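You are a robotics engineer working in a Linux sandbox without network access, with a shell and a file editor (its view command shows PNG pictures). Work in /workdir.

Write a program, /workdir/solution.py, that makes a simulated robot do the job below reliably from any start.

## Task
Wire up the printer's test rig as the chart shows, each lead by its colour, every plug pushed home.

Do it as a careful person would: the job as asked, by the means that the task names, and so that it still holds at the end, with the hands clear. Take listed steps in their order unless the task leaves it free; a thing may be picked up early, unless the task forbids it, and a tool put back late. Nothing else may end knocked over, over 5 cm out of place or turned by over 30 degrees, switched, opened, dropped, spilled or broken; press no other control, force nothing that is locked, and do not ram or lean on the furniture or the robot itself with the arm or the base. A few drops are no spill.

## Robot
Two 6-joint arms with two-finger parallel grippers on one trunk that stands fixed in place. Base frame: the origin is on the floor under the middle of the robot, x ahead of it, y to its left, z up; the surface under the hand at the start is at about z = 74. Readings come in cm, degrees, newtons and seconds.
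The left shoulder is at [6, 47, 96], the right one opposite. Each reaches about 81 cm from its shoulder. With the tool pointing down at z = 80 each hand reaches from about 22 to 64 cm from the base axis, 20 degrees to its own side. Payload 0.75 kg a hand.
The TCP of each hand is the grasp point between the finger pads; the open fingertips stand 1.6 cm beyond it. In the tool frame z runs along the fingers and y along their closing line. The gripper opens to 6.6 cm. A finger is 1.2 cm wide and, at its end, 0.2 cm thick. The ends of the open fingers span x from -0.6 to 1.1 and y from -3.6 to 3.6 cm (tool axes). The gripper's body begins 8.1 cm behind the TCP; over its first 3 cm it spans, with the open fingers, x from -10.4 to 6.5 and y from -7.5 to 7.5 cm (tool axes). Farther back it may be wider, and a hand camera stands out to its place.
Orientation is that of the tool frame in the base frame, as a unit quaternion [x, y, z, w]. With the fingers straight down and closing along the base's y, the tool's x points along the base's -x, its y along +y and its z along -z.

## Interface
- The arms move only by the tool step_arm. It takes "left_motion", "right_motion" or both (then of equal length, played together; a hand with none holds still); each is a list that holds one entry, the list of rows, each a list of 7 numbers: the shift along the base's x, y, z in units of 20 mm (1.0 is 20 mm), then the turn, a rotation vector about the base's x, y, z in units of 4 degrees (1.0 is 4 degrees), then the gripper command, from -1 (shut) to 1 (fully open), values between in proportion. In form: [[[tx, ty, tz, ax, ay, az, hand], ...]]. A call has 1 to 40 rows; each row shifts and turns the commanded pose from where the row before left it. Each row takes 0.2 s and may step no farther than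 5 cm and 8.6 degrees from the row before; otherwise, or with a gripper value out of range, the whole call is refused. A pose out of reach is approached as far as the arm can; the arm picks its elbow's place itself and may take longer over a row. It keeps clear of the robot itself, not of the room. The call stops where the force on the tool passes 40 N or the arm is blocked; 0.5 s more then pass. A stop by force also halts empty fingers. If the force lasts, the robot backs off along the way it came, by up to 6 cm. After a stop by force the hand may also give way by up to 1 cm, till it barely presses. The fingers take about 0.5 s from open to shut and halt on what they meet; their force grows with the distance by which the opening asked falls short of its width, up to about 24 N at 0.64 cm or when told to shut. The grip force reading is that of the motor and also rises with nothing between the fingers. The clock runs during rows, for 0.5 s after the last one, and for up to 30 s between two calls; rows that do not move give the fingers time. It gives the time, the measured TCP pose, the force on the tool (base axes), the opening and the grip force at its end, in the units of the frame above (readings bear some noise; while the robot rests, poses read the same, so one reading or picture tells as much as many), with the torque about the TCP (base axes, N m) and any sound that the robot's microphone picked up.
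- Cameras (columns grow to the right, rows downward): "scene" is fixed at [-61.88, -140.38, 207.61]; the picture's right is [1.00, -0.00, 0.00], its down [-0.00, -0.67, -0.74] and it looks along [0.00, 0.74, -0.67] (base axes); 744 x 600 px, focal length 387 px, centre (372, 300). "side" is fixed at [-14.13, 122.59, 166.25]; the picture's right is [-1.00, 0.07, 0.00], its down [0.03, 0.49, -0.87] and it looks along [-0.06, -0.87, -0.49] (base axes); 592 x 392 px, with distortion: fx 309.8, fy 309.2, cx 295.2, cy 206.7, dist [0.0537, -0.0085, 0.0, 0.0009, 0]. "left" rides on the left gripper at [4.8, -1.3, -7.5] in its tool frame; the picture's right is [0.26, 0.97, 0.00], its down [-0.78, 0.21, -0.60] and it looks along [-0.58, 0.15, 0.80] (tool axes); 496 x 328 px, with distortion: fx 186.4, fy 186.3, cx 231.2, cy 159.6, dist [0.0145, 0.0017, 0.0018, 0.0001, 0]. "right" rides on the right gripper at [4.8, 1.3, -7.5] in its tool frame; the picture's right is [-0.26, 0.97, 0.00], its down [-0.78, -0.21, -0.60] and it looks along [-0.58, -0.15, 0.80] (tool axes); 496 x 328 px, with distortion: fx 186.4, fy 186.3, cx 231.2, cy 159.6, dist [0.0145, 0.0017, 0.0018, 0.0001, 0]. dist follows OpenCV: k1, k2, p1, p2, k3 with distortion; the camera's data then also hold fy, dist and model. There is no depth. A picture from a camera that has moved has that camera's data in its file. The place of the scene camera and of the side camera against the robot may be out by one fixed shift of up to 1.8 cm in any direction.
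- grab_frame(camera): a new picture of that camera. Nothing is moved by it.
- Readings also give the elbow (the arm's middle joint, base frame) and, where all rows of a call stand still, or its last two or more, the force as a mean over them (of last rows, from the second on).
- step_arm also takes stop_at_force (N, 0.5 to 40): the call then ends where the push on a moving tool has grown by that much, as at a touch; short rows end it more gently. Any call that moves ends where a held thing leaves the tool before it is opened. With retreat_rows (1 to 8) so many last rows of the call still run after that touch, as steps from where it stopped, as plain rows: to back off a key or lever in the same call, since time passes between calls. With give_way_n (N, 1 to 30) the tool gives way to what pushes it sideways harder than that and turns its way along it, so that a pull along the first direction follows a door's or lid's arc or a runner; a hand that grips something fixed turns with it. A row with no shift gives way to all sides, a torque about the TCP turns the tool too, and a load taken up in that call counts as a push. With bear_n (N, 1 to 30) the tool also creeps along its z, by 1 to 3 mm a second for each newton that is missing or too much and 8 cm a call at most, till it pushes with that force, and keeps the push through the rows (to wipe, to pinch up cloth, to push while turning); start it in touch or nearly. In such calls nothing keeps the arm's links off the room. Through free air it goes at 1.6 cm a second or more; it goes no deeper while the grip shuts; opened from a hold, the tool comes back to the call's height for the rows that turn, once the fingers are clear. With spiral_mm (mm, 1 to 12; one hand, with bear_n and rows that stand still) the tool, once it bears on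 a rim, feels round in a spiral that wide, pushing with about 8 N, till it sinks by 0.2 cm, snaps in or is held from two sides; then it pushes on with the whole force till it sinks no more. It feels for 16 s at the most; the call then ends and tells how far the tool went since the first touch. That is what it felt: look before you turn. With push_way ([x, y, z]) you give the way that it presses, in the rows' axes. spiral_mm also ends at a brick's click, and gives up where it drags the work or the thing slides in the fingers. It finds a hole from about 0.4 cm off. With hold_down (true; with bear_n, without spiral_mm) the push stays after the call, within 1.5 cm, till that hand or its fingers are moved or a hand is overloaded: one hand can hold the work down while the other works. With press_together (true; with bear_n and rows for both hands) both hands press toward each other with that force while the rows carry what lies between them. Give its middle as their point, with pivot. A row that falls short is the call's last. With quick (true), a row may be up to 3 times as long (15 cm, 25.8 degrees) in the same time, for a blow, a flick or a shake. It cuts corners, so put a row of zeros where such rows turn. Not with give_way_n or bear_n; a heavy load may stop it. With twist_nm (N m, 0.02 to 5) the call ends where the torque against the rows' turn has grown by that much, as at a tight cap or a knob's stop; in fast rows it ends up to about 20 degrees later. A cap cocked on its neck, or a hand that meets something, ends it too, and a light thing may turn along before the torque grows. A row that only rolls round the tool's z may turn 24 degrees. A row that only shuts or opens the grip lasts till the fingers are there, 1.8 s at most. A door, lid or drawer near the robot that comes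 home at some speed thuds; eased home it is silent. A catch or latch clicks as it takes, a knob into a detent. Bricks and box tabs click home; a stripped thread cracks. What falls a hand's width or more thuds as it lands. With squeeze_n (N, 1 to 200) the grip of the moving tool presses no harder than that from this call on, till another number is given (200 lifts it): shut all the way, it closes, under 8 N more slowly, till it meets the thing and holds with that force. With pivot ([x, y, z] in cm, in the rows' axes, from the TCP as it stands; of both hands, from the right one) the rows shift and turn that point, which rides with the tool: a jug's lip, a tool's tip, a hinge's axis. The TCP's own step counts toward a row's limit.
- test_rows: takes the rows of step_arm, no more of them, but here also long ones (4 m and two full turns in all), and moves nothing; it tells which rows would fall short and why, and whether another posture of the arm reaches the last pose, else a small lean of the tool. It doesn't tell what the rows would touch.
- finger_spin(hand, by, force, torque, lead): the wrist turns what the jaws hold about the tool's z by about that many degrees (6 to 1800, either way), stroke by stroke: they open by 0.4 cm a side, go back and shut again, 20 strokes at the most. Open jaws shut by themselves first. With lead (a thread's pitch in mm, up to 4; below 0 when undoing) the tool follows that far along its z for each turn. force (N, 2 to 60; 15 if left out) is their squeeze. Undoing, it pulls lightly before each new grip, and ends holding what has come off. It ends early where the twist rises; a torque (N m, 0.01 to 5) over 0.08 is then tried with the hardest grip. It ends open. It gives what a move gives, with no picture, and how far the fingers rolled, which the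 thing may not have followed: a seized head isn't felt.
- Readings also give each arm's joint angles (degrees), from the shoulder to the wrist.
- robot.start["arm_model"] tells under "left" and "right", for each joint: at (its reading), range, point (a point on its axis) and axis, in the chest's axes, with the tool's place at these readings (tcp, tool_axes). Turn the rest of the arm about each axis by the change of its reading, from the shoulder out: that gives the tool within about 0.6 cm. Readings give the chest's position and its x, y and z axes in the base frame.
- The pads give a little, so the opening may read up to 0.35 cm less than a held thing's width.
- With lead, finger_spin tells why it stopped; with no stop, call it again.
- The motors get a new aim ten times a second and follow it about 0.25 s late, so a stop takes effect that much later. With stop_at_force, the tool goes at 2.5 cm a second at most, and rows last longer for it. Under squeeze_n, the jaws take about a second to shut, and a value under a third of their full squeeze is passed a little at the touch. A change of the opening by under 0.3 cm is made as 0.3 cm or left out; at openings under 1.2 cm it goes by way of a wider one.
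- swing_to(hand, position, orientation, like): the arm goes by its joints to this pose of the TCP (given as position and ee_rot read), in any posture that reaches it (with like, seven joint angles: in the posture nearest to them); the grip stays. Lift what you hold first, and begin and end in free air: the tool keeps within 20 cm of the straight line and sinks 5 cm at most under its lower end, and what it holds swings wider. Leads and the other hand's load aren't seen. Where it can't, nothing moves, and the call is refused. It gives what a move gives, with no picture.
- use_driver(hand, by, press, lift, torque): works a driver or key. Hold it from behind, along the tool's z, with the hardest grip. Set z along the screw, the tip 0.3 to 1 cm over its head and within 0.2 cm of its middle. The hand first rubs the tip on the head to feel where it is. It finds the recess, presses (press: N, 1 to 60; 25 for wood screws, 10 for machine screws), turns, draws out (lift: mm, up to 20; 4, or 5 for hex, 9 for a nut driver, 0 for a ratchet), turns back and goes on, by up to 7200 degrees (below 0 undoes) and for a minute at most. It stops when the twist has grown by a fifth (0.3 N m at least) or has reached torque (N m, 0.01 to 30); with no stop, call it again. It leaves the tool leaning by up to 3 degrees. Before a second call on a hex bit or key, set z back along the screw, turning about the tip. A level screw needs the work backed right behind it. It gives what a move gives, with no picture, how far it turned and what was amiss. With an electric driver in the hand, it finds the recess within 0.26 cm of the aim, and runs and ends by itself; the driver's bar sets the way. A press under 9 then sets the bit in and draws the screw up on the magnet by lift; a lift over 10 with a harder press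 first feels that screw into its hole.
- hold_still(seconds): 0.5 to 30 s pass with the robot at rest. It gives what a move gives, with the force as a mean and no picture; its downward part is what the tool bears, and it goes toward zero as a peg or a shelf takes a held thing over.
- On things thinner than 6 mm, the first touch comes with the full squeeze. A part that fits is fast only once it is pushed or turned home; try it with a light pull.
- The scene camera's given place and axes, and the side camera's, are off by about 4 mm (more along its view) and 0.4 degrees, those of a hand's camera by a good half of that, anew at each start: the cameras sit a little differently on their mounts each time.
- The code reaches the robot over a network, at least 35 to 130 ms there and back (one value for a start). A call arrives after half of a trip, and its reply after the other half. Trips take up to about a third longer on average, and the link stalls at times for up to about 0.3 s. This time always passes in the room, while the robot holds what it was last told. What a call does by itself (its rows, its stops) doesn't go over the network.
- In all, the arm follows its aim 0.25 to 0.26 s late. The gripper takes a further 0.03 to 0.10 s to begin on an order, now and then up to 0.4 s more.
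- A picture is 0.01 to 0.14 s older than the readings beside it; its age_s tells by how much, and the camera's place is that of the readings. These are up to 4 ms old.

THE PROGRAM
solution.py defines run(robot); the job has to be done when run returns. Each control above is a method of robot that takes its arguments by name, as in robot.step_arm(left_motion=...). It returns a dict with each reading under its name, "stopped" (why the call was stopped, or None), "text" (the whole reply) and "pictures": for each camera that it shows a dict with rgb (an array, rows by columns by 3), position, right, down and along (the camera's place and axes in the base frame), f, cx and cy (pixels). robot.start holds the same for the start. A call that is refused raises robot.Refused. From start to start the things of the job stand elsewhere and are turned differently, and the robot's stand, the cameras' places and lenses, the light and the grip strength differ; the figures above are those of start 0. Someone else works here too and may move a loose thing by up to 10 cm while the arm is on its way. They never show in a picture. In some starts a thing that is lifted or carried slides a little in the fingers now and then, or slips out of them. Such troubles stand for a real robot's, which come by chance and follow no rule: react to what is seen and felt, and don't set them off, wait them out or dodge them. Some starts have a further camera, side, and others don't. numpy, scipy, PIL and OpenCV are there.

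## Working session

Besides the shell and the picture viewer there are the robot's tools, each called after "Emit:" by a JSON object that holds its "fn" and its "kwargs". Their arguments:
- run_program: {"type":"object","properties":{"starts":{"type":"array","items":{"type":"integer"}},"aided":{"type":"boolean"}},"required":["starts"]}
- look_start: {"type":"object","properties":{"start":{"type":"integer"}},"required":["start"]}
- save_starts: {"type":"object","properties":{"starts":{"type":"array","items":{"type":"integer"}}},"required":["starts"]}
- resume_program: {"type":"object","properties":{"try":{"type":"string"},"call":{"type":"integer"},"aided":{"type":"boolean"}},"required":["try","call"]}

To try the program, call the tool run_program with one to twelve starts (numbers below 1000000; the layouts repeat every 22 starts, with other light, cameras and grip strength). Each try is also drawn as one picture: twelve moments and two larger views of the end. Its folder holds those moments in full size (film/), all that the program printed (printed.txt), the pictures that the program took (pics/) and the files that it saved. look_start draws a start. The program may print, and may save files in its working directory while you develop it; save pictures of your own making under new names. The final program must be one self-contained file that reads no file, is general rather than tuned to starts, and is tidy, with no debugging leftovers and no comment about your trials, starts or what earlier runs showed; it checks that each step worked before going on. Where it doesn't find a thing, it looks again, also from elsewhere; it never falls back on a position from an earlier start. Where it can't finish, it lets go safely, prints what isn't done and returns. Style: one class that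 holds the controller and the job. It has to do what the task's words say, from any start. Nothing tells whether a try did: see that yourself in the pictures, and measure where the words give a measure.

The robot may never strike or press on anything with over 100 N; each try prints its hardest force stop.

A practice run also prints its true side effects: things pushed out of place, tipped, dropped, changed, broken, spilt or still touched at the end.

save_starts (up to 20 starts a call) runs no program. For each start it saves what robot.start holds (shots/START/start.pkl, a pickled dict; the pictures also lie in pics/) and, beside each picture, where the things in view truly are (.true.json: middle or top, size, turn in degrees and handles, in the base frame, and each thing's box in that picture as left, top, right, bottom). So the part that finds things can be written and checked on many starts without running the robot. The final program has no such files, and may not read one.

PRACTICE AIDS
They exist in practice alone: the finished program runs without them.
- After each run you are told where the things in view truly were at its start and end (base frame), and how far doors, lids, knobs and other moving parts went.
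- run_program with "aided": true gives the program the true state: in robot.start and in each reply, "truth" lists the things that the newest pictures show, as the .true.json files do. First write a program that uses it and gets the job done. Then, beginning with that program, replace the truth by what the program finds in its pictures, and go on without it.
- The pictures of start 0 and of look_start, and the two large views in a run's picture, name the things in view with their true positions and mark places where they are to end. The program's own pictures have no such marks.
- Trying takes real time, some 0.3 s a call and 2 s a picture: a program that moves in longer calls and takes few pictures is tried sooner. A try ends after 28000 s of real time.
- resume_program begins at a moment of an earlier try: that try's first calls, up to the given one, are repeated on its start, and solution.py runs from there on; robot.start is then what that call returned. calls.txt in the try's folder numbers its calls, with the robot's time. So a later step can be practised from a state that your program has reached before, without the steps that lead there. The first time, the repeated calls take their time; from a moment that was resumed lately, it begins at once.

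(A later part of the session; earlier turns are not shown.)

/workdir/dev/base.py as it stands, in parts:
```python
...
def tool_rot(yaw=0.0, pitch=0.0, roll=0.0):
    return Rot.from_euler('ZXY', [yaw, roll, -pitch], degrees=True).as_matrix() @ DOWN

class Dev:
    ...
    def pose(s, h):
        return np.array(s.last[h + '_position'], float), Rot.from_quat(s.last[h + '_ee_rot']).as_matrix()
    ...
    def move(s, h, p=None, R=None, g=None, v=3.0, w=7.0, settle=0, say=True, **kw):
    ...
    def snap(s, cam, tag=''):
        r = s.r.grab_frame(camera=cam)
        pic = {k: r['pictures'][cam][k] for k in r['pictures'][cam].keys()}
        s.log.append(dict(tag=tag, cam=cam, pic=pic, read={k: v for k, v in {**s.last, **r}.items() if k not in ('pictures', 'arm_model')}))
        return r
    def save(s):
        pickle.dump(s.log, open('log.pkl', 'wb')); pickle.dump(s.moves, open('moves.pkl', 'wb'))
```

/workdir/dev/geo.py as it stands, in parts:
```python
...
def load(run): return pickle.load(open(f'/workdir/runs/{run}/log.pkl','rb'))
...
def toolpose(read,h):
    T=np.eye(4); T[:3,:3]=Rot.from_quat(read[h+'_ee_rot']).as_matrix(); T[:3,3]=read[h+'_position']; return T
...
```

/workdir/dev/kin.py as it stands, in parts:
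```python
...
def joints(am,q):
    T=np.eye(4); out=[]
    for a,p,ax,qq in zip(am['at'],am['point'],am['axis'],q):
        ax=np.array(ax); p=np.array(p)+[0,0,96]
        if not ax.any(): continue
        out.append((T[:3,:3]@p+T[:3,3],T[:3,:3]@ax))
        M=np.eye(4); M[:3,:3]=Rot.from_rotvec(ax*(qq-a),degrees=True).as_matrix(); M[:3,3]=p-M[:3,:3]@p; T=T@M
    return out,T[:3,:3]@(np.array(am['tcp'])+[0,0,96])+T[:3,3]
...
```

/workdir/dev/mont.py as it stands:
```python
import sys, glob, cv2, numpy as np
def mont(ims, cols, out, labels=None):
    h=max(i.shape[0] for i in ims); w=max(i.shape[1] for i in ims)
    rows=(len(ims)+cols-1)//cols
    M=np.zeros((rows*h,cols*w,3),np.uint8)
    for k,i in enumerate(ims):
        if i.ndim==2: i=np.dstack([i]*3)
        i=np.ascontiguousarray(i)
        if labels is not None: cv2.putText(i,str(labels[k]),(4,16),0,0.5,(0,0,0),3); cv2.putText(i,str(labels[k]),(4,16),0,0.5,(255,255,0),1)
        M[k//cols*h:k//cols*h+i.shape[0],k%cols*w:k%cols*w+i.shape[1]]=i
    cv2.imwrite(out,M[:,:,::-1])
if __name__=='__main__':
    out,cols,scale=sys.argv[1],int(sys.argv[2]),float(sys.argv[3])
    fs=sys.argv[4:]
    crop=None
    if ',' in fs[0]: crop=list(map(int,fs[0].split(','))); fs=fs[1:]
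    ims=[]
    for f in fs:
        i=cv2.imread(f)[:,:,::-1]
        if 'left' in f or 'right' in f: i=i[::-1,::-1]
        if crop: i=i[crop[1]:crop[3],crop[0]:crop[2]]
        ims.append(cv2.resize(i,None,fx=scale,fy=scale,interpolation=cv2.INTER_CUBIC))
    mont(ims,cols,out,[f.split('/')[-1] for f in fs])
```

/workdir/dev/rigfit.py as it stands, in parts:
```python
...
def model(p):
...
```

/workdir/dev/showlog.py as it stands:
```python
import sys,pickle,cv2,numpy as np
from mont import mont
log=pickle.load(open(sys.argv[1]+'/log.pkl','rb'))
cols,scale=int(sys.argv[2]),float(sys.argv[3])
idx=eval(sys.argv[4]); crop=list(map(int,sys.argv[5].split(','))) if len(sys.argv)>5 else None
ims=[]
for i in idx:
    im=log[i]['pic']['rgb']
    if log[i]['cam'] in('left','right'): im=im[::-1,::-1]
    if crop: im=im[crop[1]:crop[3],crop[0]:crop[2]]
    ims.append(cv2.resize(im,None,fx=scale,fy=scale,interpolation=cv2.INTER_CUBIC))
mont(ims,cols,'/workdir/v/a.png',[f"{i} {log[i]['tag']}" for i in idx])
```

```bash
cd /workdir/dev && cat > stiff2.py <<'E'
from kin import *
import os
st=pickle.load(open('/workdir/shots/5/start.pkl','rb'))
K=np.array([43,265,227,78,37,10.4])
for run in ('006_start5','007_start5'):
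    print(os.listdir(f'/workdir/runs/{run}'))
    if not os.path.exists(f'/workdir/runs/{run}/moves.pkl'): continue
E
python3 stiff2.py; python3 stiff.py; head -c 1500 ../runs/006_start5/calls.txt; grep -n "spiral" ../runs/007_start5/calls.txt | cut -c1-200
```

```text
['film', 'calls.txt', 'solution.py', 'printed.txt', 'pics', 'log.pkl', 'film.png']
['film', 'calls.txt', 'solution.py', 'printed.txt', 'moves.pkl', 'pics', 'log.pkl', 'film.png']
right 127
[[ 0.48 -0.11 -1.59 -0.26  0.71  0.38]
 [ 0.51 -0.04 -1.57 -0.43  0.75  0.56]
 [ 0.52 -0.07 -1.48 -0.48  0.71  0.62]
 [ 0.53 -0.   -1.59 -0.35  0.91  0.6 ]
 [ 0.52 -0.01 -1.53 -0.39  0.86  0.64]]
K [-0.37  2.33 -0.2   0.06  0.78 -0.03] [3.36 3.88 1.76] [4.58 6.01 2.77]
K [ 0.07  0.06  0.01 -0.   -0.01  0.  ] [0.08 0.05 0.07] [0.08 0.06 0.07]
0 Nm/deg [0.24 0.02] res 0.64 e+ [0.08 0.26 0.46] e- [-0.18  0.08  0.17]
1 Nm/deg [ 0.5  -0.77] res 0.86 e+ [0.86 1.1  1.37] e- [-0.69 -0.5   0.03]
2 Nm/deg [2.48 3.71] res 1.25 e+ [-1.35 -0.98 -0.67] e- [-2.7  -2.14 -1.82]
3 Nm/deg [-0.02 -0.08] res 0.25 e+ [-0.44  0.32  0.75] e- [-0.49 -0.04  0.45]
4 Nm/deg [-1.1   0.96] res 1.22 e+ [0.88 1.14 1.65] e- [0.55 0.72 1.03]
5 Nm/deg [ 0.02 -0.01] res 0.06 e+ [-0.15  0.17  1.07] e- [-0.73 -0.25  0.82]
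right 127
[[ 0.47 -0.26 -1.43  0.19  0.8  -0.02]
 [ 0.47 -0.25 -1.39  0.15  0.75  0.03]
 [ 0.46 -0.22 -1.39  0.11  0.75  0.18]
 [ 0.5  -0.23 -1.41  0.12  0.78  0.2 ]
 [ 0.48 -0.23 -1.35  0.07  0.73  0.24]]
K [-0.27  2.29 -0.29  0.13  0.95 -0.09] [3.34 3.71 1.5 ] [4.48 5.86 2.86]
K [ 0.07  0.02  0.01  0.   -0.01 -0.  ] [0.06 0.05 0.06] [0.06 0.05 0.06]
0 Nm/deg [ 0.86 -0.08] res 0.64 e+ [0.32 0.5  0.7 ] e- [-0.18  0.11  0.22]
1 Nm/deg [ 0.68 -0.9 ] res 0.77 e+ [1.1  1.29 1.34] e- [-0.58 -0.42  0.05]
2 Nm/deg [2.25 3.42] res 1.21 e+ [-1.42 -1.02 -0.67] e- [-2.9  -2.36 -1.76]
3 Nm/deg [-0.06 -0.07] res 0.22 e+ [-0.96  0.18  0.82] e- [-0.55 -0.02  0.5 ]
4 Nm/deg [-1.73  1.69] res 1.12 e+ [0.96 1.29 1.54] e- [0.57 0.82 1.05]
5 Nm/deg [ 0.02 -0.01] res 0.05 e+ [-0.2   0.26  1.24] e- [-0.61  0.14  1.25]
1 3.2 s step_arm
2 4.0 s step_arm
3 4.8 s step_arm
4 5.6 s step_arm
5 5.7 s grab_frame
6 6.9 s step_arm
7 7.8 s step_arm
8 8.6 s step_arm
9 9.4 s step_arm
10 9.5 s grab_frame
11 10.5 s step_arm
12 10.6 s grab_frame
13 11.4 s step_arm
14 11.5 s grab_frame
15 12.7 s step_arm
16 13.5 s step_arm
17 14.3 s step_arm
18 15.1 s step_arm
19 15.2 s grab_frame
20 16.3 s step_arm
21 17.1 s step_arm
22 17.9 s step_arm
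23 18.7 s step_arm
24 19.5 s step_arm
25 20.3 s step_arm
26 21.1 s step_arm
27 21.9 s step_arm
28 22.7 s step_arm
29 23.5 s step_arm
30 24.4 s step_arm
31 25.2 s step_arm
32 26.0 s step_arm
33 26.1 s grab_frame
34 26.9 s step_arm
35 27.7 s step_arm
36 28.5 s step_arm
37 29.3 s step_arm
38 30.1 s step_arm
39 30.9 s step_arm
40 31.7 s step_arm
41 31.8 s grab_frame
42 38.1 s step_arm
43 38.2 s grab_frame
44 39.0 s step_arm
45 39.1 s grab_frame
46 40.1 s step_arm
47 41.7 s step_arm
48 41.8 s grab_frame
```

```bash
cd /workdir/dev && cat > stiff2.py <<'E'
from kin import *
import os
K=np.array([43,265,227,78,37,10.4])
st=pickle.load(open('/workdir/shots/5/start.pkl','rb'))
M=pickle.load(open(f'/workdir/runs/007_start5/moves.pkl','rb'))
prev=None
for n,(h,(p,R),r) in enumerate(M):
    q=np.array(r[h+'_joint angles']); ax,tcp=joints(st['arm_model'][h],q)
    J=np.array([np.r_[np.cross(a,tcp-o)/100,a] for o,a in ax]).T
    T=toolpose(r,h); e=np.r_[(p-T[:3,3])/100,Rot.from_matrix(R@T[:3,:3].T).as_rotvec()]
    w=np.r_[r[h+'_wrist_force'],r[h+'_moment']]; eq=np.linalg.solve(J,e)
    if np.linalg.norm(w[:3])>18:
        print(n,h,'w',w,'\n    eq',np.degrees(eq),'K e',K*eq,'\n    JtW',-J.T@w,'pred',-np.linalg.solve(J.T,K*eq), '\n    d',(K*eq-prev[0]),(-J.T@w-prev[1]))
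    prev=(K*eq,-J.T@w)
E
python3 stiff2.py
```

```text
16 right w [-27.1  -16.    11.2    0.17  -0.18  -0.13] 
    eq [-1.88  0.89 -1.71 -0.69 -0.92 -0.59] K e [-1.41  4.1  -6.78 -0.94 -0.59 -0.11] 
    JtW [-1.58  1.04 -7.08 -1.22 -5.01 -0.19] pred [-40.21 -31.56   8.5    6.22  -5.62   2.39] 
    d [-0.73  0.78 -1.   -0.68 -0.79 -0.02] [-0.97  2.88 -2.32 -0.47 -2.48 -0.11]
36 right w [-27.   -11.9   10.6    0.25  -0.11  -0.09] 
    eq [-1.93  0.93 -1.97 -0.25 -0.7  -0.95] K e [-1.45  4.28 -7.8  -0.34 -0.45 -0.17] 
    JtW [-1.57  0.56 -7.73 -1.22 -4.46 -0.17] pred [-42.68 -25.16   9.12   4.71  -6.87   1.65] 
    d [-0.68  1.12 -2.02 -0.73 -0.61  0.03] [-0.95  0.72 -3.04 -0.48 -1.95 -0.01]
53 right w [-14.5  -12.4   -0.2    0.04  -0.12   0.  ] 
    eq [-0.92  0.72 -1.15 -0.08  0.01 -0.48] K e [-0.69  3.31 -4.54 -0.12  0.01 -0.09] 
    JtW [-0.98 -3.26 -5.22 -0.7  -3.46 -0.01] pred [-41.64 -46.74   4.04   8.82  -7.48   2.75] 
    d [-0.69  3.31 -4.54 -0.12  0.01 -0.09] [ 0.27 -4.04 -7.66 -0.64 -5.41 -0.1 ]
54 right w [-21.2  -16.8    3.4    0.04  -0.11  -0.1 ] 
    eq [-1.88  0.4  -0.78 -0.45 -1.12 -0.46] K e [-1.41  1.84 -3.1  -0.62 -0.72 -0.08] 
    JtW [-1.94 -2.39 -6.04 -1.03 -4.79 -0.1 ] pred [-27.51 -28.03   3.49   5.09  -4.01   1.5 ] 
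    d [-0.72 -1.47  1.44 -0.5  -0.73  0.  ] [-0.96  0.87 -0.82 -0.33 -1.34 -0.1 ]
68 right w [-16.5  -14.5    1.2   -0.06   0.13  -0.18] 
    eq [-2.63  2.49 -5.57  1.65  2.58 -1.32] K e [ -1.97  11.5  -22.05   2.24   1.67  -0.24] 
    JtW [-1.71 -3.14 -5.29 -1.3  -4.01 -0.14] pred [-199.8  -283.35   14.31   51.42  -37.9    24.01] 
    d [-1.3   1.98 -6.86 -1.99  0.26 -0.09] [-2.56 -1.03 -1.21 -1.02 -0.86 -0.18]
69 right w [-13.5  -13.2    0.9    0.15  -0.21   0.09] 
    eq [-2.38  3.84 -7.61  1.72  4.03 -1.23] K e [ -1.79  17.76 -30.15   2.35   2.6   -0.22] 
    JtW [-0.59 -2.37 -3.94 -0.55 -3.2   0.02] pred [-380.46 -492.97   15.23   89.86  -71.05   41.6 ] 
    d [ 0.18  6.26 -8.1   0.11  0.93  0.02] [1.13 0.77 1.35 0.75 0.81 0.16]
72 right w [-16.8  -12.8    6.     0.06  -0.16  -0.13] 
    eq [-1.85  0.03  0.82  1.11 -0.42  1.37] K e [-1.39  0.14  3.26  1.51 -0.27  0.25] 
    JtW [-2.05  0.45 -2.33 -0.67 -3.47 -0.15] pred [ 42.89  60.02   1.18 -11.95   6.74  -5.3 ] 
    d [  0.16 -16.13  29.1   -1.8   -3.07   0.43] [-0.08 -0.55 -1.48 -0.12 -2.06 -0.18]
73 right w [-18.1  -11.9    5.8    0.05  -0.16  -0.08] 
    eq [-2.84  1.79 -2.92  1.61  1.08 -0.38] K e [ -2.13   8.27 -11.55   2.2    0.69  -0.07] 
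    JtW [-3.12  0.3  -2.42 -0.94 -3.44 -0.1 ] pred [-226.42 -287.3     8.56   51.61  -42.8    24.21] 
    d [ -0.74   8.13 -14.81   0.68   0.96  -0.32] [-1.07 -0.15 -0.09 -0.27  0.03  0.05]
74 right w [-15.8   -7.6    7.2   -0.12  -0.13  -0.28] 
    eq [-3.73  3.65 -6.75  1.79  2.56 -0.97] K e [ -2.8   16.88 -26.75   2.44   1.66  -0.18] 
    JtW [-3.77  1.92 -0.96 -0.89 -2.65 -0.21] pred [-538.73 -688.93   14.1   125.4  -100.     57.89] 
    d [ -0.67   8.61 -15.2    0.24   0.96  -0.11] [-0.65  1.62  1.46  0.06  0.79 -0.11]
94 left w [-21.1    8.7   10.3   -0.11  -0.23   0.01] 
    eq [-0.21  0.95 -1.83  0.18 -0.13 -1.  ] K e [-0.16  4.38 -7.25  0.24 -0.09 -0.18] 
    JtW [ 0.46  1.14 -6.14 -0.42 -3.38 -0.06] pred [-39.99  16.67   8.81  -2.59  -7.38  -1.1 ] 
    d [-0.16  4.38 -7.25  0.24 -0.09 -0.18] [ 0.89 -0.9  -7.19 -0.56 -3.6  -0.16]
95 left w [-33.4   12.3   16.9   -0.23  -0.18   0.03] 
    eq [-0.36  1.09 -2.84 -0.3  -1.11 -0.94] K e [ -0.27   5.05 -11.25  -0.41  -0.71  -0.17] 
    JtW [ 0.07  1.99 -9.47 -0.85 -5.4  -0.12] pred [-56.4   24.39  12.45  -4.71  -8.92  -1.96] 
    d [-0.11  0.67 -4.   -0.66 -0.63  0.01] [-0.39  0.84 -3.32 -0.44 -2.03 -0.06]
114 left w [-21.4   10.8    9.3   -0.12  -0.16   0.08] 
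    eq [-0.35  1.03 -2.01  0.09 -0.1  -0.75] K e [-0.26  4.77 -7.95  0.12 -0.06 -0.14] 
    JtW [-0.6   0.94 -5.94 -0.77 -3.62 -0.12] pred [-44.69  29.91   8.72  -5.36  -7.92  -2.19] 
    d [-0.26  4.77 -7.95  0.12 -0.06 -0.14] [-0.22 -1.19 -7.18 -0.83 -3.88 -0.1 ]
135 left w [-15.8   10.4    2.5   -0.08  -0.09   0.07] 
    eq [-0.64  0.33 -0.94 -0.61 -0.37  0.02] K e [-0.48  1.54 -3.71 -0.83 -0.24  0.  ] 
    JtW [-1.04 -1.71 -5.17 -0.82 -3.27 -0.09] pred [-21.9   20.04   2.96  -4.22  -2.95  -1.47] 
    d [-0.48  1.54 -3.71 -0.83 -0.24  0.  ] [-1.43 -1.01 -3.04 -0.71 -1.89 -0.05]
```

```bash
cd /workdir/dev && cat > kin2.py <<'E'
import numpy as np, pickle
from scipy.spatial.transform import Rotation as Rot
np.set_printoptions(precision=2,suppress=True,linewidth=170)
USED=[0,1,3,4,5,6]
def frame(p,R=np.eye(3)):
    T=np.eye(4); T[:3,:3]=R; T[:3,3]=p; return T
def forward(model,q):
    """Tool pose and Jacobian (cm and rad per rad)."""
    T=frame((0,0,96.)); pts=[];axes=[]
    for j,a in zip(USED,q):
        p,ax=np.array(model['point'][j]),np.array(model['axis'][j]); ax=ax/np.linalg.norm(ax)
        pts.append(T[:3,:3]@p+T[:3,3]); axes.append(T[:3,:3]@ax)
        R=Rot.from_rotvec(ax*(a-np.radians(model['at'][j]))).as_matrix(); T=T@frame(p-R@p,R)
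    T=T@frame(model['tcp'],Rot.from_matrix(np.array(model['tool_axes']).T).as_matrix())
    return T,np.c_[np.cross(axes,T[:3,3]-pts),axes].T
def gap(A,B): return np.r_[A[:3,3]-B[:3,3],Rot.from_matrix(A[:3,:3]@B[:3,:3].T).as_rotvec()]
def inverse(model,T,q):
    for _ in range(30):
        S,J=forward(model,q); d=np.linalg.solve(J,gap(T,S)); q=q+d*min(1,.3/max(abs(d).max(),1e-9))
        if abs(d).max()<1e-6: break
    return q
def tp(r,h): return frame(r[h+'_position'],Rot.from_quat(r[h+'_ee_rot']).as_matrix())
if __name__=='__main__':
  from scipy.optimize import least_squares
  h='right'
  for s in (5,6):
    M=pickle.load(open(f'/workdir/runs/008_start{s}/moves.pkl','rb')); am=pickle.load(open(f'/workdir/shots/{s}/start.pkl','rb'))['arm_model'][h]
    Q=[];C=[];Js=[];Z=[]
    for hh,(p,R),r in M:
        q0=np.radians(r[h+'_joint angles'])[USED]; q=inverse(am,tp(r,h),q0); Q.append(q); C.append(inverse(am,frame(p,R),q)); Js.append(forward(am,q)[1]); Z.append(q-q0)
    Q,C=np.degrees(Q),np.degrees(C); print('ik-read',np.degrees(Z).mean(0),np.degrees(Z).std(0)); print(Q[[5,70]])
    def sim(f,gain=.7):
        b=(C-Q)[0]; out=[]
        for k in range(1,len(Q)):
            pr=np.clip(Q[k-1],C[k]-b-f,C[k]-b+f); out.append(Js[k]@np.radians(Q[k]-pr))
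            d=Q[k]-Q[k-1]; lag=C[k]-Q[k]
            b=np.where(abs(d)>.15,b+gain*(lag-f*np.sign(d)-b),np.clip(b,lag-f,lag+f))
        return np.array(out)[np.r_[4:59,68:123]]
    from scipy.optimize import minimize
    for gain in (.3,.6,1):
        f=minimize(lambda f:np.abs(sim(abs(f),gain)*[1,1,1,5,5,5]).mean(),[.15,.8,.6,.15,.2,.2],method='Nelder-Mead').x; o=sim(abs(f),gain)
        print(gain,f,'rms',o.std(0)*[1,1,1,57,57,57],'none',sim(f*0,1).std(0)[:3])
    for k in range(20,40): print((Q[k]-Q[k-1]),(C-Q)[k])
E
python3 kin2.py
```

```text
ik-read [ 0.   -0.01  0.02 -0.01 -0.01 -0.02] [0.04 0.04 0.07 0.13 0.09 0.14]
[[ 39.43  21.92 121.08 -57.42  21.45  93.38]
 [ 51.58  40.38  82.58 -25.35  41.44  70.27]]
0.3 [0.21 0.7  0.52 0.21 0.17 0.24] rms [0.11 0.1  0.12 0.21 0.22 0.27] none [0.25 0.25 0.45]
0.6 [0.18 0.68 0.51 0.2  0.14 0.25] rms [0.11 0.1  0.12 0.21 0.21 0.26] none [0.25 0.25 0.45]
1 [0.18 0.63 0.53 0.22 0.15 0.24] rms [0.12 0.13 0.15 0.24 0.24 0.28] none [0.25 0.25 0.45]
[ 0.08  0.07 -0.16  0.44  0.65 -0.13] [ 0.2   0.31 -1.97  0.68  0.84 -0.69]
[ -9.67   1.1    1.38   0.78 -16.73  -7.16] [ 0.19  1.01 -0.85  0.66  0.59 -0.65]
[-0.01  0.76 -0.06 -2.76 -0.69  2.66] [ 0.19  0.95 -0.79 -0.61  0.44  1.08]
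[-0.02  0.1   0.12 -2.19 -0.34  1.63] [ 0.23  1.04 -1.11  0.5   1.08  0.14]
[  1.66  -0.47   1.08  14.57  -3.73 -16.08] [ 0.51 -0.   -0.69 -0.82  0.55  1.33]
[ 0.06 -0.1   1.27  1.18 -1.43 -0.96] [ 0.17  0.06 -0.68 -0.6   0.36  0.79]
[-0.08 -0.02  0.02  1.82 -0.07 -1.74] [-0.   -0.02 -1.04 -1.47  1.    1.75]
[ 0.91 -2.84 -3.72  5.29  9.48 -0.35] [ 0.21  0.06 -1.94  0.22  0.88  0.55]
[-0.19 -0.01 -1.72  2.98  1.2  -4.39] [-0.15  1.01 -1.69 -0.73  0.56  0.44]
[-0.1   0.06 -0.13 -0.3  -0.35 -0.38] [-0.1   0.93 -1.49 -0.86  0.18  0.8 ]
[ -0.69   2.68   3.08 -24.58  -2.4   18.01] [ 0.08  1.11 -0.59 -0.93  0.8   1.11]
[-0.02  0.1   0.17  3.08  0.3  -3.26] [ 0.44  1.16 -1.83 -0.05  1.24  0.6 ]
[ 0.05 -0.03 -0.14  1.95  0.21 -1.64] [-0.12  0.73 -1.7   0.22  0.93 -0.26]
[ 1.83  1.26 -3.56 -0.48  5.25  6.27] [ 0.18  1.19 -2.1   0.51  1.1   0.02]
[ 0.03  0.13 -0.85  1.79  0.92 -0.11] [ 0.18  0.5  -1.77  0.12  0.96  0.32]
[-0.01 -0.03 -0.    0.34 -0.26 -0.59] [ 0.1   0.62 -1.69  0.48  1.11  0.01]
[-0.21 -4.1   4.01 -5.91 -3.51 -2.86] [-0.01 -0.08 -0.61 -0.49  0.67  0.82]
[-0.04 -1.27  1.19 -0.08  0.31 -1.03] [ 0.25 -0.15 -0.56 -0.65  1.28  1.15]
[-0.04 -0.05  0.13 -0.19  0.11 -0.02] [ 0.02 -0.3  -0.6  -0.19  0.82  0.88]
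[ -2.07  -0.23   5.64   7.76 -13.54  -1.44] [ 0.17  0.91 -0.69 -0.13  0.77  0.86]
ik-read [ 0.01 -0.   -0.01  0.01  0.02 -0.01] [0.04 0.04 0.06 0.14 0.07 0.15]
[[ 39.35  22.01 121.32 -58.25  21.15  94.33]
 [ 51.62  40.26  82.7  -25.24  41.25  70.27]]
0.3 [0.3  0.7  0.5  0.15 0.17 0.23] rms [0.1  0.11 0.11 0.21 0.27 0.23] none [0.25 0.28 0.47]
0.6 [0.28 0.69 0.46 0.14 0.1  0.25] rms [0.11 0.11 0.11 0.21 0.26 0.25] none [0.25 0.28 0.47]
1 [0.29 0.7  0.44 0.12 0.08 0.23] rms [0.13 0.13 0.13 0.24 0.29 0.31] none [0.25 0.28 0.47]
[ 0.26  0.02 -0.25  0.17  0.78 -0.39] [ 0.39  0.15 -1.57  0.37  0.86  0.16]
[ -9.47   0.66   1.66   1.45 -16.47  -7.53] [ 0.18  1.29 -0.73 -0.32  0.36  0.57]
[ 0.04  0.72  0.14 -3.34 -1.43  3.21] [ 0.13  1.27 -0.87 -1.    0.94  1.75]
[-0.05  0.29  0.02 -2.    0.28  1.74] [ 0.2   1.17 -1.09 -0.08  0.96  0.69]
[  1.35  -0.33   0.98  14.32  -3.85 -16.  ] [ 0.79 -0.01 -0.57 -1.17  0.56  1.81]
[ 0.   -0.07  1.42  0.43 -1.52 -0.3 ] [ 0.51  0.02 -0.71 -0.2   0.45  0.61]
[ 0.03 -0.09  0.1   1.78 -0.06 -1.71] [ 0.23  0.01 -1.14 -1.03  1.07  1.55]
[ 0.69 -2.73 -3.78  6.13  9.24 -0.67] [ 0.66 -0.01 -2.   -0.17  1.2   0.68]
[ 0.06  0.05 -1.42  2.32  0.69 -4.39] [ 0.05  0.87 -2.04 -0.47  1.38  0.57]
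[-0.04 -0.06 -0.29 -0.34 -0.04 -0.49] [ 0.04  0.9  -1.68 -0.56  0.69  1.04]
[ -0.87   2.39   3.35 -24.35  -2.52  18.09] [ 0.39  1.38 -1.05 -0.85  1.42  1.26]
[-0.05  0.29 -0.11  2.78  0.7  -2.92] [ 0.78  1.24 -2.01  0.33  1.47  0.41]
[ 0.01  0.03 -0.29  3.16  0.27 -3.15] [ 0.27  0.76 -1.74 -0.61  1.09  1.06]
[ 1.72  1.37 -3.82 -1.31  5.22  7.46] [ 0.68  1.1  -1.87  0.49  1.3   0.15]
[ 0.07 -0.04 -0.61  1.44  0.9   0.37] [ 0.64  0.59 -1.79  0.45  1.18 -0.02]
[ 0.02 -0.02 -0.16  0.74  0.02 -0.89] [ 0.53  0.7  -1.54  0.41  1.05 -0.03]
[ 0.   -4.01  4.22 -5.84 -3.74 -2.83] [ 0.21 -0.1  -0.67 -0.63  0.84  0.74]
[-0.05 -1.54  1.47 -0.68  0.54 -0.35] [ 0.48  0.08 -0.9  -0.2   1.22  0.39]
[ 0.05 -0.14  0.03  0.3  -0.29 -0.39] [ 0.16  0.03 -0.84 -0.23  1.17  0.49]
[ -1.89  -0.11   5.39   8.53 -12.95  -2.37] [ 0.13  1.11 -0.68 -0.92  0.53  1.39]
```

```bash
cd /workdir/dev && cat > ctl.py <<'E'
np.set_printoptions(precision=2,suppress=True,linewidth=200)
USED=[0,1,3,4,5,6]
STIFF=np.array([58,300,260,52,118,20.])
PLAY=np.radians([.2,.68,.5,.15,.15,.2])
def frame(p,R=np.eye(3)):
    T=np.eye(4); T[:3,:3]=R; T[:3,3]=p; return T
def forward(model,q):
    T=frame((0,0,96.)); pts=[];axes=[]
    for j,a in zip(USED,q):
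        p,ax=np.array(model['point'][j]),np.array(model['axis'][j]); ax=ax/np.linalg.norm(ax)
        pts.append(T[:3,:3]@p+T[:3,3]); axes.append(T[:3,:3]@ax)
        R=Rot.from_rotvec(ax*(a-np.radians(model['at'][j]))).as_matrix(); T=T@frame(p-R@p,R)
    T=T@frame(model['tcp'],Rot.from_matrix(np.array(model['tool_axes']).T).as_matrix())
    return T,np.c_[np.cross(axes,T[:3,3]-pts),axes].T
def gap(A,B): return np.r_[A[:3,3]-B[:3,3],Rot.from_matrix(A[:3,:3]@B[:3,:3].T).as_rotvec()]
def inverse(model,T,q):
    for _ in range(30):
        S,J=forward(model,q); d=np.linalg.solve(J,gap(T,S)); q=q+d*min(1,.3/max(abs(d).max(),1e-9))
        if abs(d).max()<1e-6: break
    return q
class Ctl(Dev):
    def __init__(s,robot):
        super().__init__(robot); s.am=robot.start['arm_model']; s.bias={h:np.zeros(6) for h in s.cmd}; s.u={h:np.zeros(6) for h in s.cmd}
    def T(s,h): return frame(*s.pose(h))
    def q(s,h): return inverse(s.am[h],s.T(h),np.radians(s.last[h+'_joint angles'])[USED])
    def go(s,h,T,F=None,at=(0,0,1.4),say=True,learn=True,tag='',**kw):
        am=s.am[h]; q=s.q(h); qt=inverse(am,T,q)
        u=np.clip(s.u[h]+6*(qt-q),-PLAY,PLAY); qc=qt+s.bias[h]+u
        if F is not None:
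            J=forward(am,qt)[1]; qc=qc+J.T@np.r_[F,np.cross(T[:3,:3]@at,F)]/100/STIFF
        C=forward(am,qc)[0]
        r=s.move(h,C[:3,3],C[:3,:3],say=False,**kw); q1=s.q(h)
        if learn and F is None and not r['stopped']:
            lag=qc-q1; u=np.clip(s.u[h]+6*(q1-q),-PLAY,PLAY); s.bias[h]+=.7*(lag-u-s.bias[h]); s.u[h]=u
        else: s.u[h]=u
        e=gap(s.T(h),T)
        if say: print(tag,'tgt',T[:3,3],'err',e[:3],np.degrees(e[3:]).round(1),'F',r[h+'_wrist_force'],'M',r[h+'_moment'],r[h+'_finger_gap'],r.get('heard',''))
        return r
def plug(r, name, near):
    ts=[t for t in r['truth'] if t['name']==name+' plug']
    return min(ts,key=lambda t:np.linalg.norm(np.array(t['centre'])-near))
E
cat > e7.py <<'E'
def run(robot):
    d = Ctl(robot); h='right'
    def show():
        t=plug(d.last,'red',d.pose(h)[0]); print('          ',t['centre'],t['yaw']+90,t['tilt'])
    R=tool_rot(0,25); P=lambda x,y=0,z=0:frame((49.85+x,-21.22+y,78.6+z),R)
    d.go(h,P(-2)); d.go(h,P(-1))
    for y,z in ((0,0),(.15,0),(-.15,0),(0,.15),(0,-.15),(.25,0),(-.25,0),(0,.25),(0,-.25),(0,0)):
        print('--',y,z)
        d.go(h,P(-1.3,y,z),say=False); d.go(h,P(-.7,y,z),say=False); d.go(h,P(-.25,y,z)); d.go(h,P(.4,y,z),F=(2,0,0)); show()
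    for f in (10,18,24,30):
        r=d.go(h,P(1.1),F=(f,0,0),v=2,w=3); show()
        if r.get('heard'): break
    d.snap(h); d.save()
E
cat base.py ctl.py e7.py > ../solution.py
```

```text
(no output)
```

Emit:
{"fn": "resume_program", "kwargs": {"try": "005_start5", "call": 23, "aided": true}}

```text
start 5: the program ran to its end; ended at 55 s after 45 calls; force stops 0; side effects: rig red lead a is still touched; picture: runs/009_start5/film.png
truly, at the start (base frame, cm): black lead middle [35.3, 9.2, 74.3]; black plug middle [44.2, 17.1, 74.6], turned -61.0 degrees; black plug middle [46.7, 12.7, 74.6], turned -61.0 degrees; blue lead middle [36.0, 36.4, 74.3]; blue plug middle [46.9, 31.6, 74.6], turned -125.0 degrees; blue plug middle [44.0, 27.6, 74.6], turned -126.0 degrees; green lead middle [32.8, -7.8, 74.3]; green plug middle [44.4, -5.1, 74.6], turned -89.0 degrees; green plug middle [44.5, -10.1, 74.6], turned -89.0 degrees; red lead middle [35.8, -20.4, 74.3]; red plug middle [47.7, -22.2, 74.6], turned -111.0 degrees; red plug middle [46.0, -26.9, 74.6], turned -111.0 degrees; yellow lead middle [34.4, 0.2, 74.3]; yellow plug middle [45.2, 5.5, 74.6], turned -76.0 degrees; yellow plug middle [46.4, 0.6, 74.6], turned -76.0 degrees
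truly, at the end (base frame, cm): black lead middle [35.3, 9.2, 74.3]; black plug middle [44.2, 17.1, 74.6], turned -61.0 degrees; black plug middle [46.7, 12.7, 74.6], turned -61.0 degrees; blue lead middle [36.0, 36.4, 74.3]; blue plug middle [46.9, 31.6, 74.6], turned -125.0 degrees; blue plug middle [44.0, 27.6, 74.6], turned -126.0 degrees; green lead middle [32.8, -7.8, 74.3]; green plug middle [44.4, -5.1, 74.6], turned -89.0 degrees; green plug middle [44.5, -10.1, 74.6], turned -89.0 degrees; red lead middle [39.3, -20.4, 75.0]; red plug middle [52.5, -21.0, 77.4], turned -90.0 degrees; red plug middle [47.5, -28.2, 74.6], turned -113.0 degrees; yellow lead middle [34.4, 0.2, 74.3]; yellow plug middle [45.2, 5.5, 74.6], turned -76.0 degrees; yellow plug middle [46.4, 0.6, 74.6], turned -76.0 degrees; star nut middle [45.5, -46.5, 74.6], turned -70.0 degrees
8] M [0.09, -0.08, 0.04] 1.48 
 tgt [ 50.25 -21.37  78.6 ] err [-0.09  0.17 -0.01] [-0.   0.   0.1] F [-10.7, -5.3, 2.4] M [0.04, -0.08, 0.05] 1.48 
           [51.4, -21.0, 77.4] -1.0 90
-- 0 0.15
 tgt [ 49.6  -21.22  78.75] err [ 0.02 -0.06  0.06] [0. 0. 0.] F [-7.0, -5.5, 2.3] M [0.07, -0.06, 0.05] 1.48 
 tgt [ 50.25 -21.22  78.75] err [-0.16  0.02 -0.15] [-0.2  0.3  0.1] F [-10.1, -3.2, 1.6] M [-0.06, 0.08, -0.07] 1.48 
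           [51.4, -21.0, 77.4] -1.0 90
-- 0 -0.15
 tgt [ 49.6  -21.22  78.45] err [-0.08  0.   -0.12] [ 0.1  0.  -0.1] F [-8.5, -4.0, 2.0] M [0.05, -0.03, -0.01] 1.48 
 tgt [ 50.25 -21.22  78.45] err [-0.37 -0.05 -0.09] [-0.3  0.3  0.5] F [-13.1, -6.3, 3.7] M [0.09, -0.06, 0.03] 1.48 
           [51.1, -21.0, 77.2] 0.0 90
-- 0.25 0
 tgt [ 49.6  -20.97  78.6 ] err [ 0.21 -0.27  0.05] [ 0.2  0.2 -0.3] F [-7.2, -4.8, 2.1] M [0.06, -0.07, 0.0] 1.48 
 tgt [ 50.25 -20.97  78.6 ] err [-0.05 -0.2  -0.02] [ 0.2  0.3 -0.2] F [-12.8, -6.5, 3.9] M [0.04, -0.12, -0.01] 1.48 
           [51.5, -21.0, 77.4] -1.0 90
-- -0.25 0
 tgt [ 49.6  -21.47  78.6 ] err [-0.05 -0.01  0.  ] [0.1 0.  0.1] F [-7.8, -4.3, 2.3] M [0.09, -0.06, 0.02] 1.48 
 tgt [ 50.25 -21.47  78.6 ] err [-0.35  0.06 -0.13] [-0.4  0.6 -0.1] F [-16.1, -6.5, 6.0] M [0.07, -0.13, -0.06] 1.48 
           [51.2, -21.2, 77.3] -1.0 89
-- 0 0.25
 tgt [ 49.6  -21.22  78.85] err [0.07 0.03 0.  ] [-0.   0.   0.1] F [-8.0, -5.4, 2.0] M [0.09, -0.09, 0.01] 1.48 
 tgt [ 50.25 -21.22  78.85] err [-0.15  0.05 -0.26] [-0.   0.  -0.4] F [-9.9, -5.1, 1.5] M [0.1, 0.03, 0.03] 1.48 
           [51.4, -21.0, 77.4] -1.0 90
-- 0 -0.25
 tgt [ 49.6  -21.22  78.35] err [-0.16 -0.04 -0.19] [ 0.1  0.2 -0.1] F [-7.2, -4.1, 2.1] M [-0.14, 0.04, -0.08] 1.48 
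 tgt [ 50.25 -21.22  78.35] err [-0.35  0.02 -0.2 ] [-0.5  0.7  0.1] F [-14.6, -6.4, 4.6] M [0.07, -0.09, 0.09] 1.48 
           [51.1, -21.0, 77.0] -1.0 89
-- 0 0
 tgt [ 49.6  -21.22  78.6 ] err [-0.08 -0.09 -0.05] [0.1 0.  0. ] F [-6.7, -3.9, 2.9] M [-0.05, 0.01, -0.14] 1.48 
 tgt [ 50.25 -21.22  78.6 ] err [-0.24 -0.01 -0.04] [-0.2  0.3 -0. ] F [-13.3, -5.9, 3.3] M [0.08, -0.05, 0.04] 1.48 
           [51.3, -21.0, 77.4] -1.0 90
 tgt [ 50.95 -21.22  78.6 ] err [ 0.01  0.   -0.01] [-0.2  0.2  0.2] F [-16.7, -3.4, 2.4] M [0.09, 0.15, 0.03] 1.48 
           [52.2, -21.0, 77.4] 0.0 90
       ['heard: snap']
 tgt [ 50.95 -21.22  78.6 ] err [ 0.24 -0.02 -0.05] [ 0.1 -0.1  0.2] F [-12.3, 6.6, -0.2] M [-0.05, 0.44, 0.04] 1.48 snap
           [52.5, -21.0, 77.4] 0.0 90
```

```bash
cd /workdir && head -14 runs/009_start5/printed.txt
```

```text
 tgt [ 47.85 -21.22  78.6 ] err [ 0.23 -0.01 -0.1 ] [-0.3  0.  -0.3] F [7.3, 5.8, -3.9] M [-0.09, 0.05, -0.05] 1.48 
 tgt [ 48.85 -21.22  78.6 ] err [-0.03 -0.04 -0.06] [ 0.2 -0.1 -0.4] F [-7.4, -5.2, 1.8] M [0.1, -0.04, 0.02] 1.48 
-- 0 0
 tgt [ 49.6  -21.22  78.6 ] err [0.04 0.11 0.13] [-0.   0.   0.1] F [-7.2, -5.1, 1.4] M [0.05, -0.1, 0.02] 1.48 
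 tgt [ 50.25 -21.22  78.6 ] err [-0.09  0.05 -0.02] [0. 0. 0.] F [-10.8, -5.2, 2.6] M [0.05, -0.06, -0.01] 1.48 
           [51.5, -21.0, 77.4] -1.0 90
-- 0.15 0
 tgt [ 49.6  -21.07  78.6 ] err [ 0.03 -0.02  0.1 ] [ 0.   0.  -0.1] F [-7.1, -5.3, 0.9] M [0.1, -0.09, 0.0] 1.48 
 tgt [ 50.25 -21.07  78.6 ] err [-0.02 -0.1  -0.02] [-0.1  0.  -0. ] F [-13.3, -6.1, 4.1] M [0.05, -0.09, -0.04] 1.48 
           [51.5, -21.0, 77.4] -1.0 90
-- -0.15 0
 tgt [ 49.6  -21.37  78.6 ] err [ 0.    0.02 -0.09] [0. 0. 0.] F [-7.6, -4.7, 1.8] M [0.09, -0.08, 0.04] 1.48 
 tgt [ 50.25 -21.37  78.6 ] err [-0.09  0.17 -0.01] [-0.   0.   0.1] F [-10.7, -5.3, 2.4] M [0.04, -0.08, 0.05] 1.48 
           [51.4, -21.0, 77.4] -1.0 90
```

```bash
cd /workdir && python3 dev/showlog.py runs/007_start5 4 3.6 "[24,25,26,27,28,30,31,32,36,37,38,39]" 210,130,330,270
```

```text
(no output)
```

View /workdir/v/a.png

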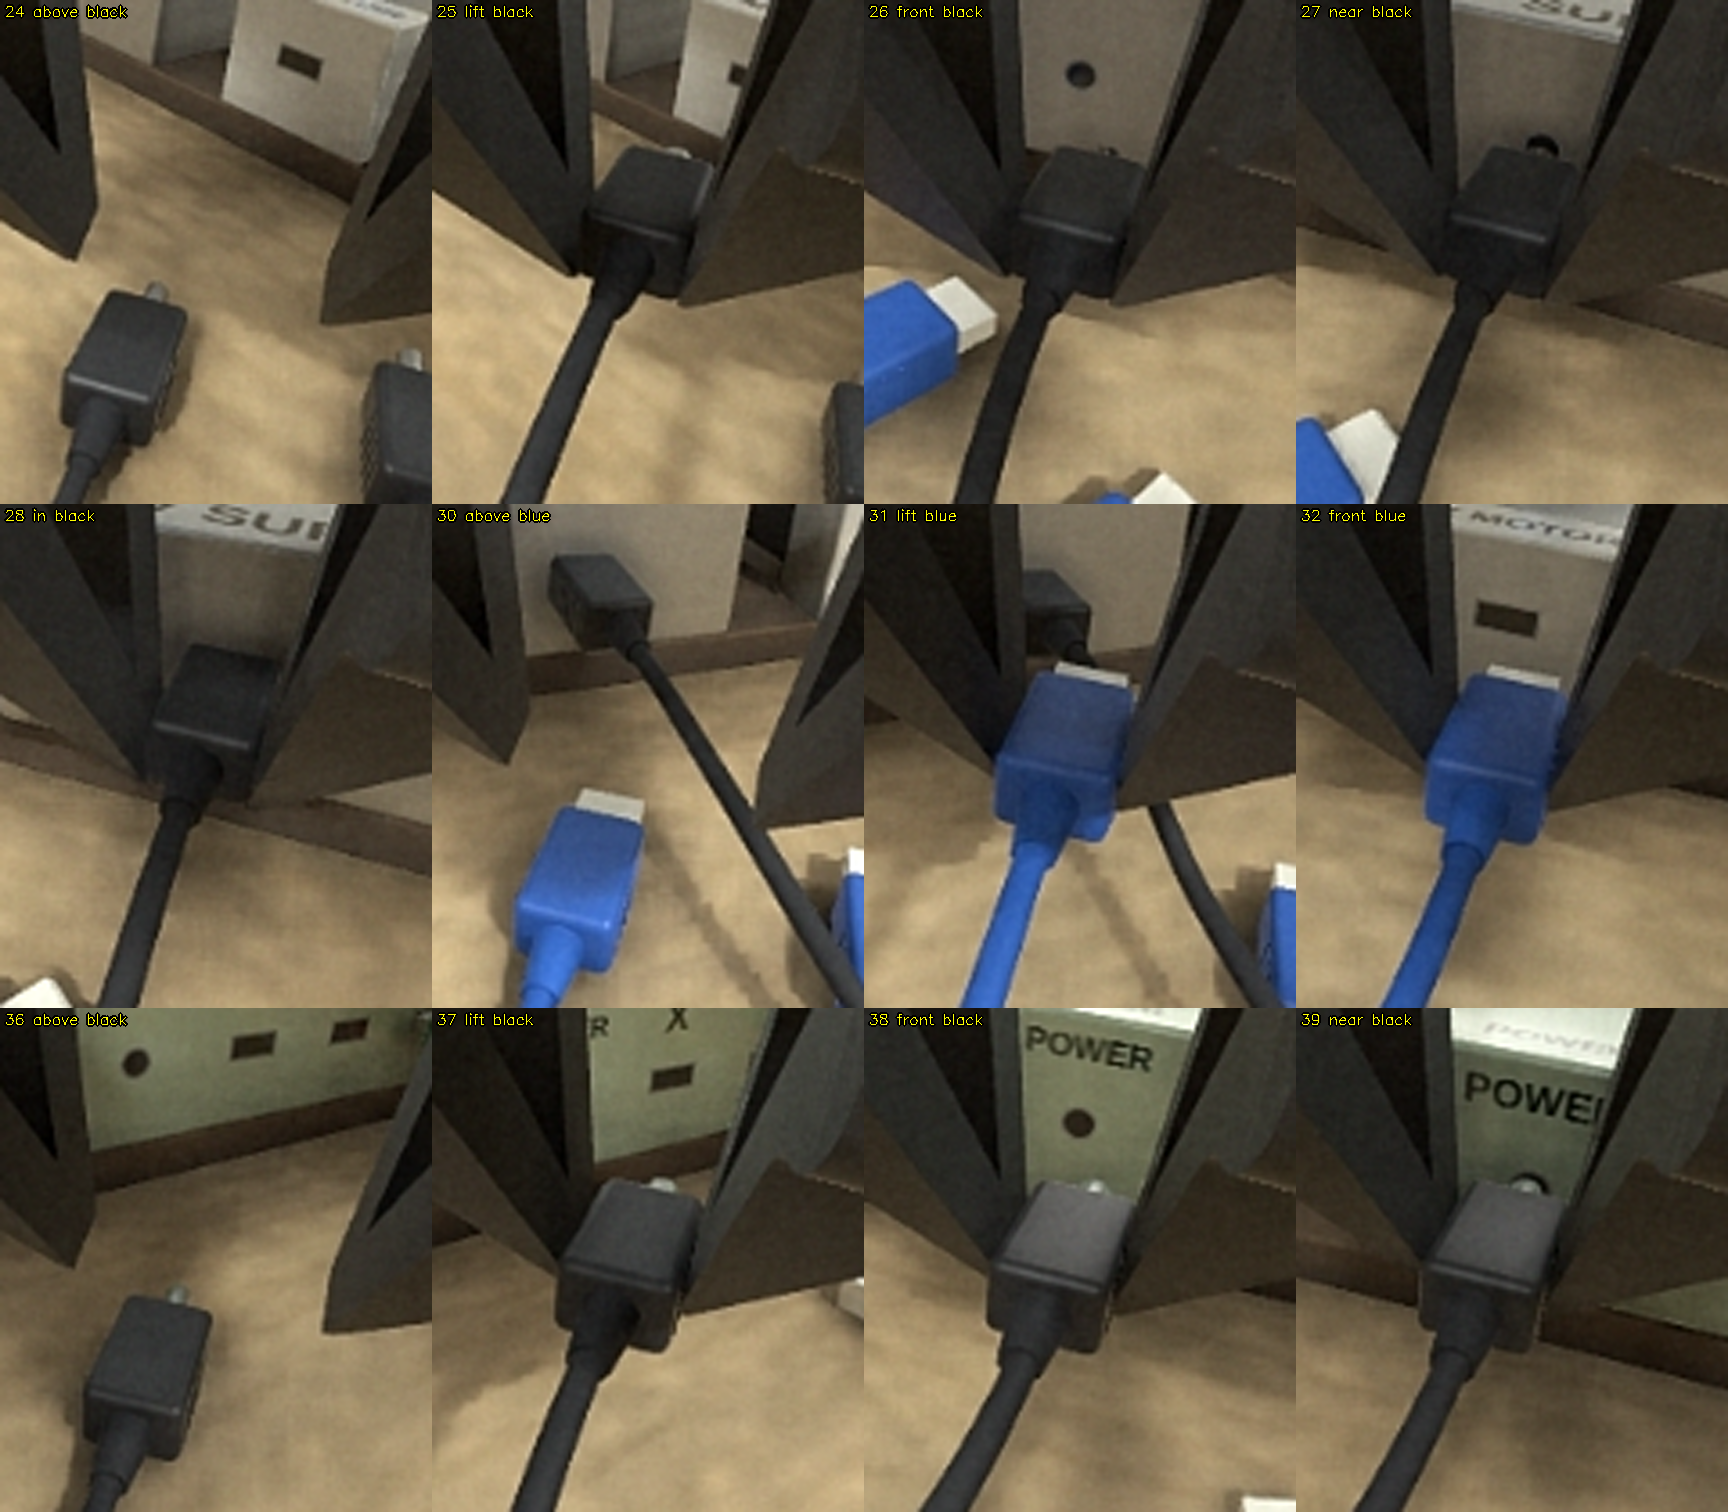

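```bash
cd /workdir/dev && cat > lay.py <<'E'
import json,glob,numpy as np
def things(s):
    out={}
    for f in glob.glob(f'/workdir/shots/{s}/pics/*.true.json'):
        d=json.load(open(f)); d=d['things'] if isinstance(d,dict) else d
        for t in d: out[(t['name'],tuple(t.get('centre',t.get('top',[0]))))]=t
    return list(out.values())
if __name__=='__main__':
  for s in range(22):
    T=things(s); o=[(t['name'][:6],t.get('centre',t.get('top'))) for t in T if 'plug' not in t['name'] and 'lead' not in t['name']]
    print(s,' '.join(f"{t['name'][:3]}({t['centre'][0]:.0f},{t['centre'][1]:.0f},{t['yaw']+90:.0f}{'' if t['centre'][2]==74.6 and t['tilt']==90 else ' z%.1f t%d'%(t['centre'][2],t['tilt'])})" for t in sorted([t for t in T if 'plug' in t['name']],key=lambda t:-t['centre'][1])))
  print([t for t in things(19) if 'green' in t['name']]); print({t['name'] for s in range(22) for t in things(s)})
E
python3 lay.py; python3 mont.py ../v/a.png 2 1.8 ../shots/19/pics/*left.png ../shots/19/pics/*right.png ../shots/10/pics/*left.png ../shots/10/pics/*right.png ../shots/11/pics/*left.png ../shots/11/pics/*right.png
```

```text
0 blu(50,36,11) blu(51,31,11) bla(46,15,31) bla(49,10,31) yel(43,1,30 z74.6 t88) yel(46,-3,32) gre(43,-9,-31 z74.6 t89) gre(40,-13,-31 z74.6 t88) red(48,-26,9) red(49,-31,9)
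1 blu(35,21,30) blu(38,17,30) bla(41,9,20) bla(43,5,17) yel(42,-3,-5) yel(42,-8,-5) gre(40,-17,-33) gre(37,-21,-33) red(41,-33,11) red(42,-38,11)
2 blu(40,38,15) blu(42,33,15) bla(41,23,-10) bla(40,18,-10) yel(40,9,19) yel(41,4,20 z74.6 t89) gre(39,-2,-14) gre(38,-7,-17) red(41,-15,-30) red(39,-20,-30)
3 blu(43,33,-3) blu(42,28,-3) bla(50,24,-5) bla(50,19,-6) yel(45,13,25) yel(47,9,25) gre(40,6,2) gre(40,2,2) red(41,-17,24) red(43,-21,24)
4 blu(47,33,30) blu(49,29,32) bla(48,21,-11) bla(47,16,-11) yel(50,8,3) yel(51,3,3) gre(49,-7,17) red(39,-12,-12) gre(50,-12,17) red(38,-17,-13)
5 blu(47,32,-35) blu(44,28,-36) bla(44,17,29) bla(47,13,29) yel(45,6,14) yel(46,1,14) gre(44,-5,1) gre(44,-10,1) red(48,-22,-21) red(46,-27,-21)
6 blu(37,28,-36) blu(34,24,-36) bla(40,14,-36) bla(37,10,-34 z74.6 t88) yel(45,8,-30) yel(43,4,-27) gre(49,3,18) gre(51,-2,18) red(42,-20,-39) red(38,-23,-39)
7 blu(45,45,-17) blu(44,40,-17) bla(48,23,22) bla(50,18,22) yel(47,13,-6 z74.6 t87) yel(47,8,-6) gre(38,2,23) gre(40,-2,23) red(49,-13,11) red(50,-18,11)
8 blu(46,28,-24) blu(44,24,-25) bla(38,12,10) bla(39,7,10) yel(47,7,38) yel(50,3,38) gre(46,-5,-8 z74.6 t88) gre(46,-10,-5) red(47,-19,17) red(48,-24,17)
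9 blu(44,35,23) blu(47,31,26) bla(44,26,-5 z74.6 t87) bla(44,22,-3) yel(46,9,-2) yel(46,4,-2) gre(38,1,-6) gre(38,-4,-6) red(47,-13,16) red(48,-17,16)
10 blu(38,21,-31) blu(35,17,-35 z74.6 t87) bla(46,12,-34) bla(44,7,-31) yel(47,-1,-16) yel(46,-6,-16) gre(44,-14,31) gre(45,-17,37 z74.6 t88) red(51,-23,0) red(50,-28,-4)
11 blu(49,27,17) bla(42,25,35 z74.6 t91) blu(50,22,17) bla(44,21,34) yel(43,7,18) yel(43,5,30) gre(50,-5,-16) gre(49,-10,-17) red(43,-13,17) red(44,-18,17)
12 blu(43,19,6) blu(44,14,6) bla(41,6,45 z74.6 t87) bla(44,2,41) yel(42,-4,-24) yel(40,-7,-26 z74.6 t88) gre(42,-18,-8) gre(41,-23,-9) red(40,-28,-27 z74.6 t89) red(39,-32,-27)
13 blu(48,33,-10) blu(48,28,-10) bla(38,13,16) bla(39,8,18 z74.6 t87) yel(46,6,18) yel(48,2,20) gre(43,-5,-39 z74.6 t88) gre(40,-9,-36) red(46,-25,-24) red(44,-30,-24)
14 blu(44,35,29) blu(46,31,29) bla(40,18,14) yel(48,17,-8) bla(41,13,14) yel(47,12,-8) gre(43,3,-7) gre(43,-2,-7) red(50,-14,-6) red(49,-18,-6)
15 blu(44,36,22) blu(46,31,22) bla(44,26,9) bla(44,21,6) yel(44,13,-21) yel(40,9,-20) gre(45,-0,-26) gre(43,-5,-26) red(50,-12,-15) red(49,-17,-15)
16 blu(51,28,4) blu(51,23,3) bla(41,6,-3) bla(41,2,-6) yel(48,1,-15) yel(47,-4,-13) gre(40,-5,29) gre(43,-10,29) red(40,-16,15) red(41,-21,15)
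17 blu(51,20,-4) bla(42,16,27) blu(50,15,-4) bla(44,11,27) yel(48,7,17) yel(49,2,17) gre(43,-6,-8) gre(42,-11,-8) red(50,-23,-19) red(48,-28,-20)
18 blu(49,28,14) blu(51,23,14) bla(49,13,32) bla(52,8,32) yel(46,6,22) yel(47,1,23) gre(49,-12,11) gre(50,-16,11) red(50,-24,10) red(51,-29,9)
19 blu(51,26,-37) blu(48,22,-37) bla(39,7,-20) yel(46,6,-24) bla(37,2,-21) yel(44,1,-24) gre(45,-6,-69 z74.8 t89) gre(45,-9,0 z74.8 t90) red(44,-18,-29) red(42,-22,-28)
20 blu(39,29,-18) blu(37,24,-18) bla(46,16,4) bla(46,12,4) yel(43,6,23) yel(45,1,23) gre(49,-14,15) red(40,-17,24) gre(51,-19,15) red(42,-22,24)
21 blu(47,28,-25) blu(45,23,-25) bla(42,15,20) bla(44,10,20) yel(44,2,-1) yel(44,-3,-1) gre(48,-13,-23) gre(46,-18,-23) red(50,-24,6) red(50,-28,6)
[{'name': 'green lead', 'centre': [33.9, -9.9, 75.6], 'corners': [[25.7, -11.6, 76.1], [25.7, -11.6, 76.1], [43.0, -9.6, 74.8], [42.6, -6.8, 74.8]], 'top_z': 78.6, 'box': [42, -13, 103, 86]}, {'name': 'green plug', 'centre': [44.9, -5.9, 74.8], 'size': [1.6, 1.2, 3.3], 'yaw': -159.0, 'tilt': 89, 'foot_top_z': [74.0, 75.6], 'box': [101, 86, 116, 105]}, {'name': 'green plug', 'centre': [45.4, -9.2, 74.8], 'size': [1.6, 1.2, 3.3], 'yaw': -90.0, 'tilt': 90, 'foot_top_z': [74.0, 75.6], 'box': [81, 84, 97, 106]}]
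{'black lead', 'red plug', 'wiring chart', 'green plug', 'green lead', 'thumb nut', 'star nut', 'blue plug', 'black plug', 'red lead', 'yellow plug', 'blue lead', 'yellow lead'}
```

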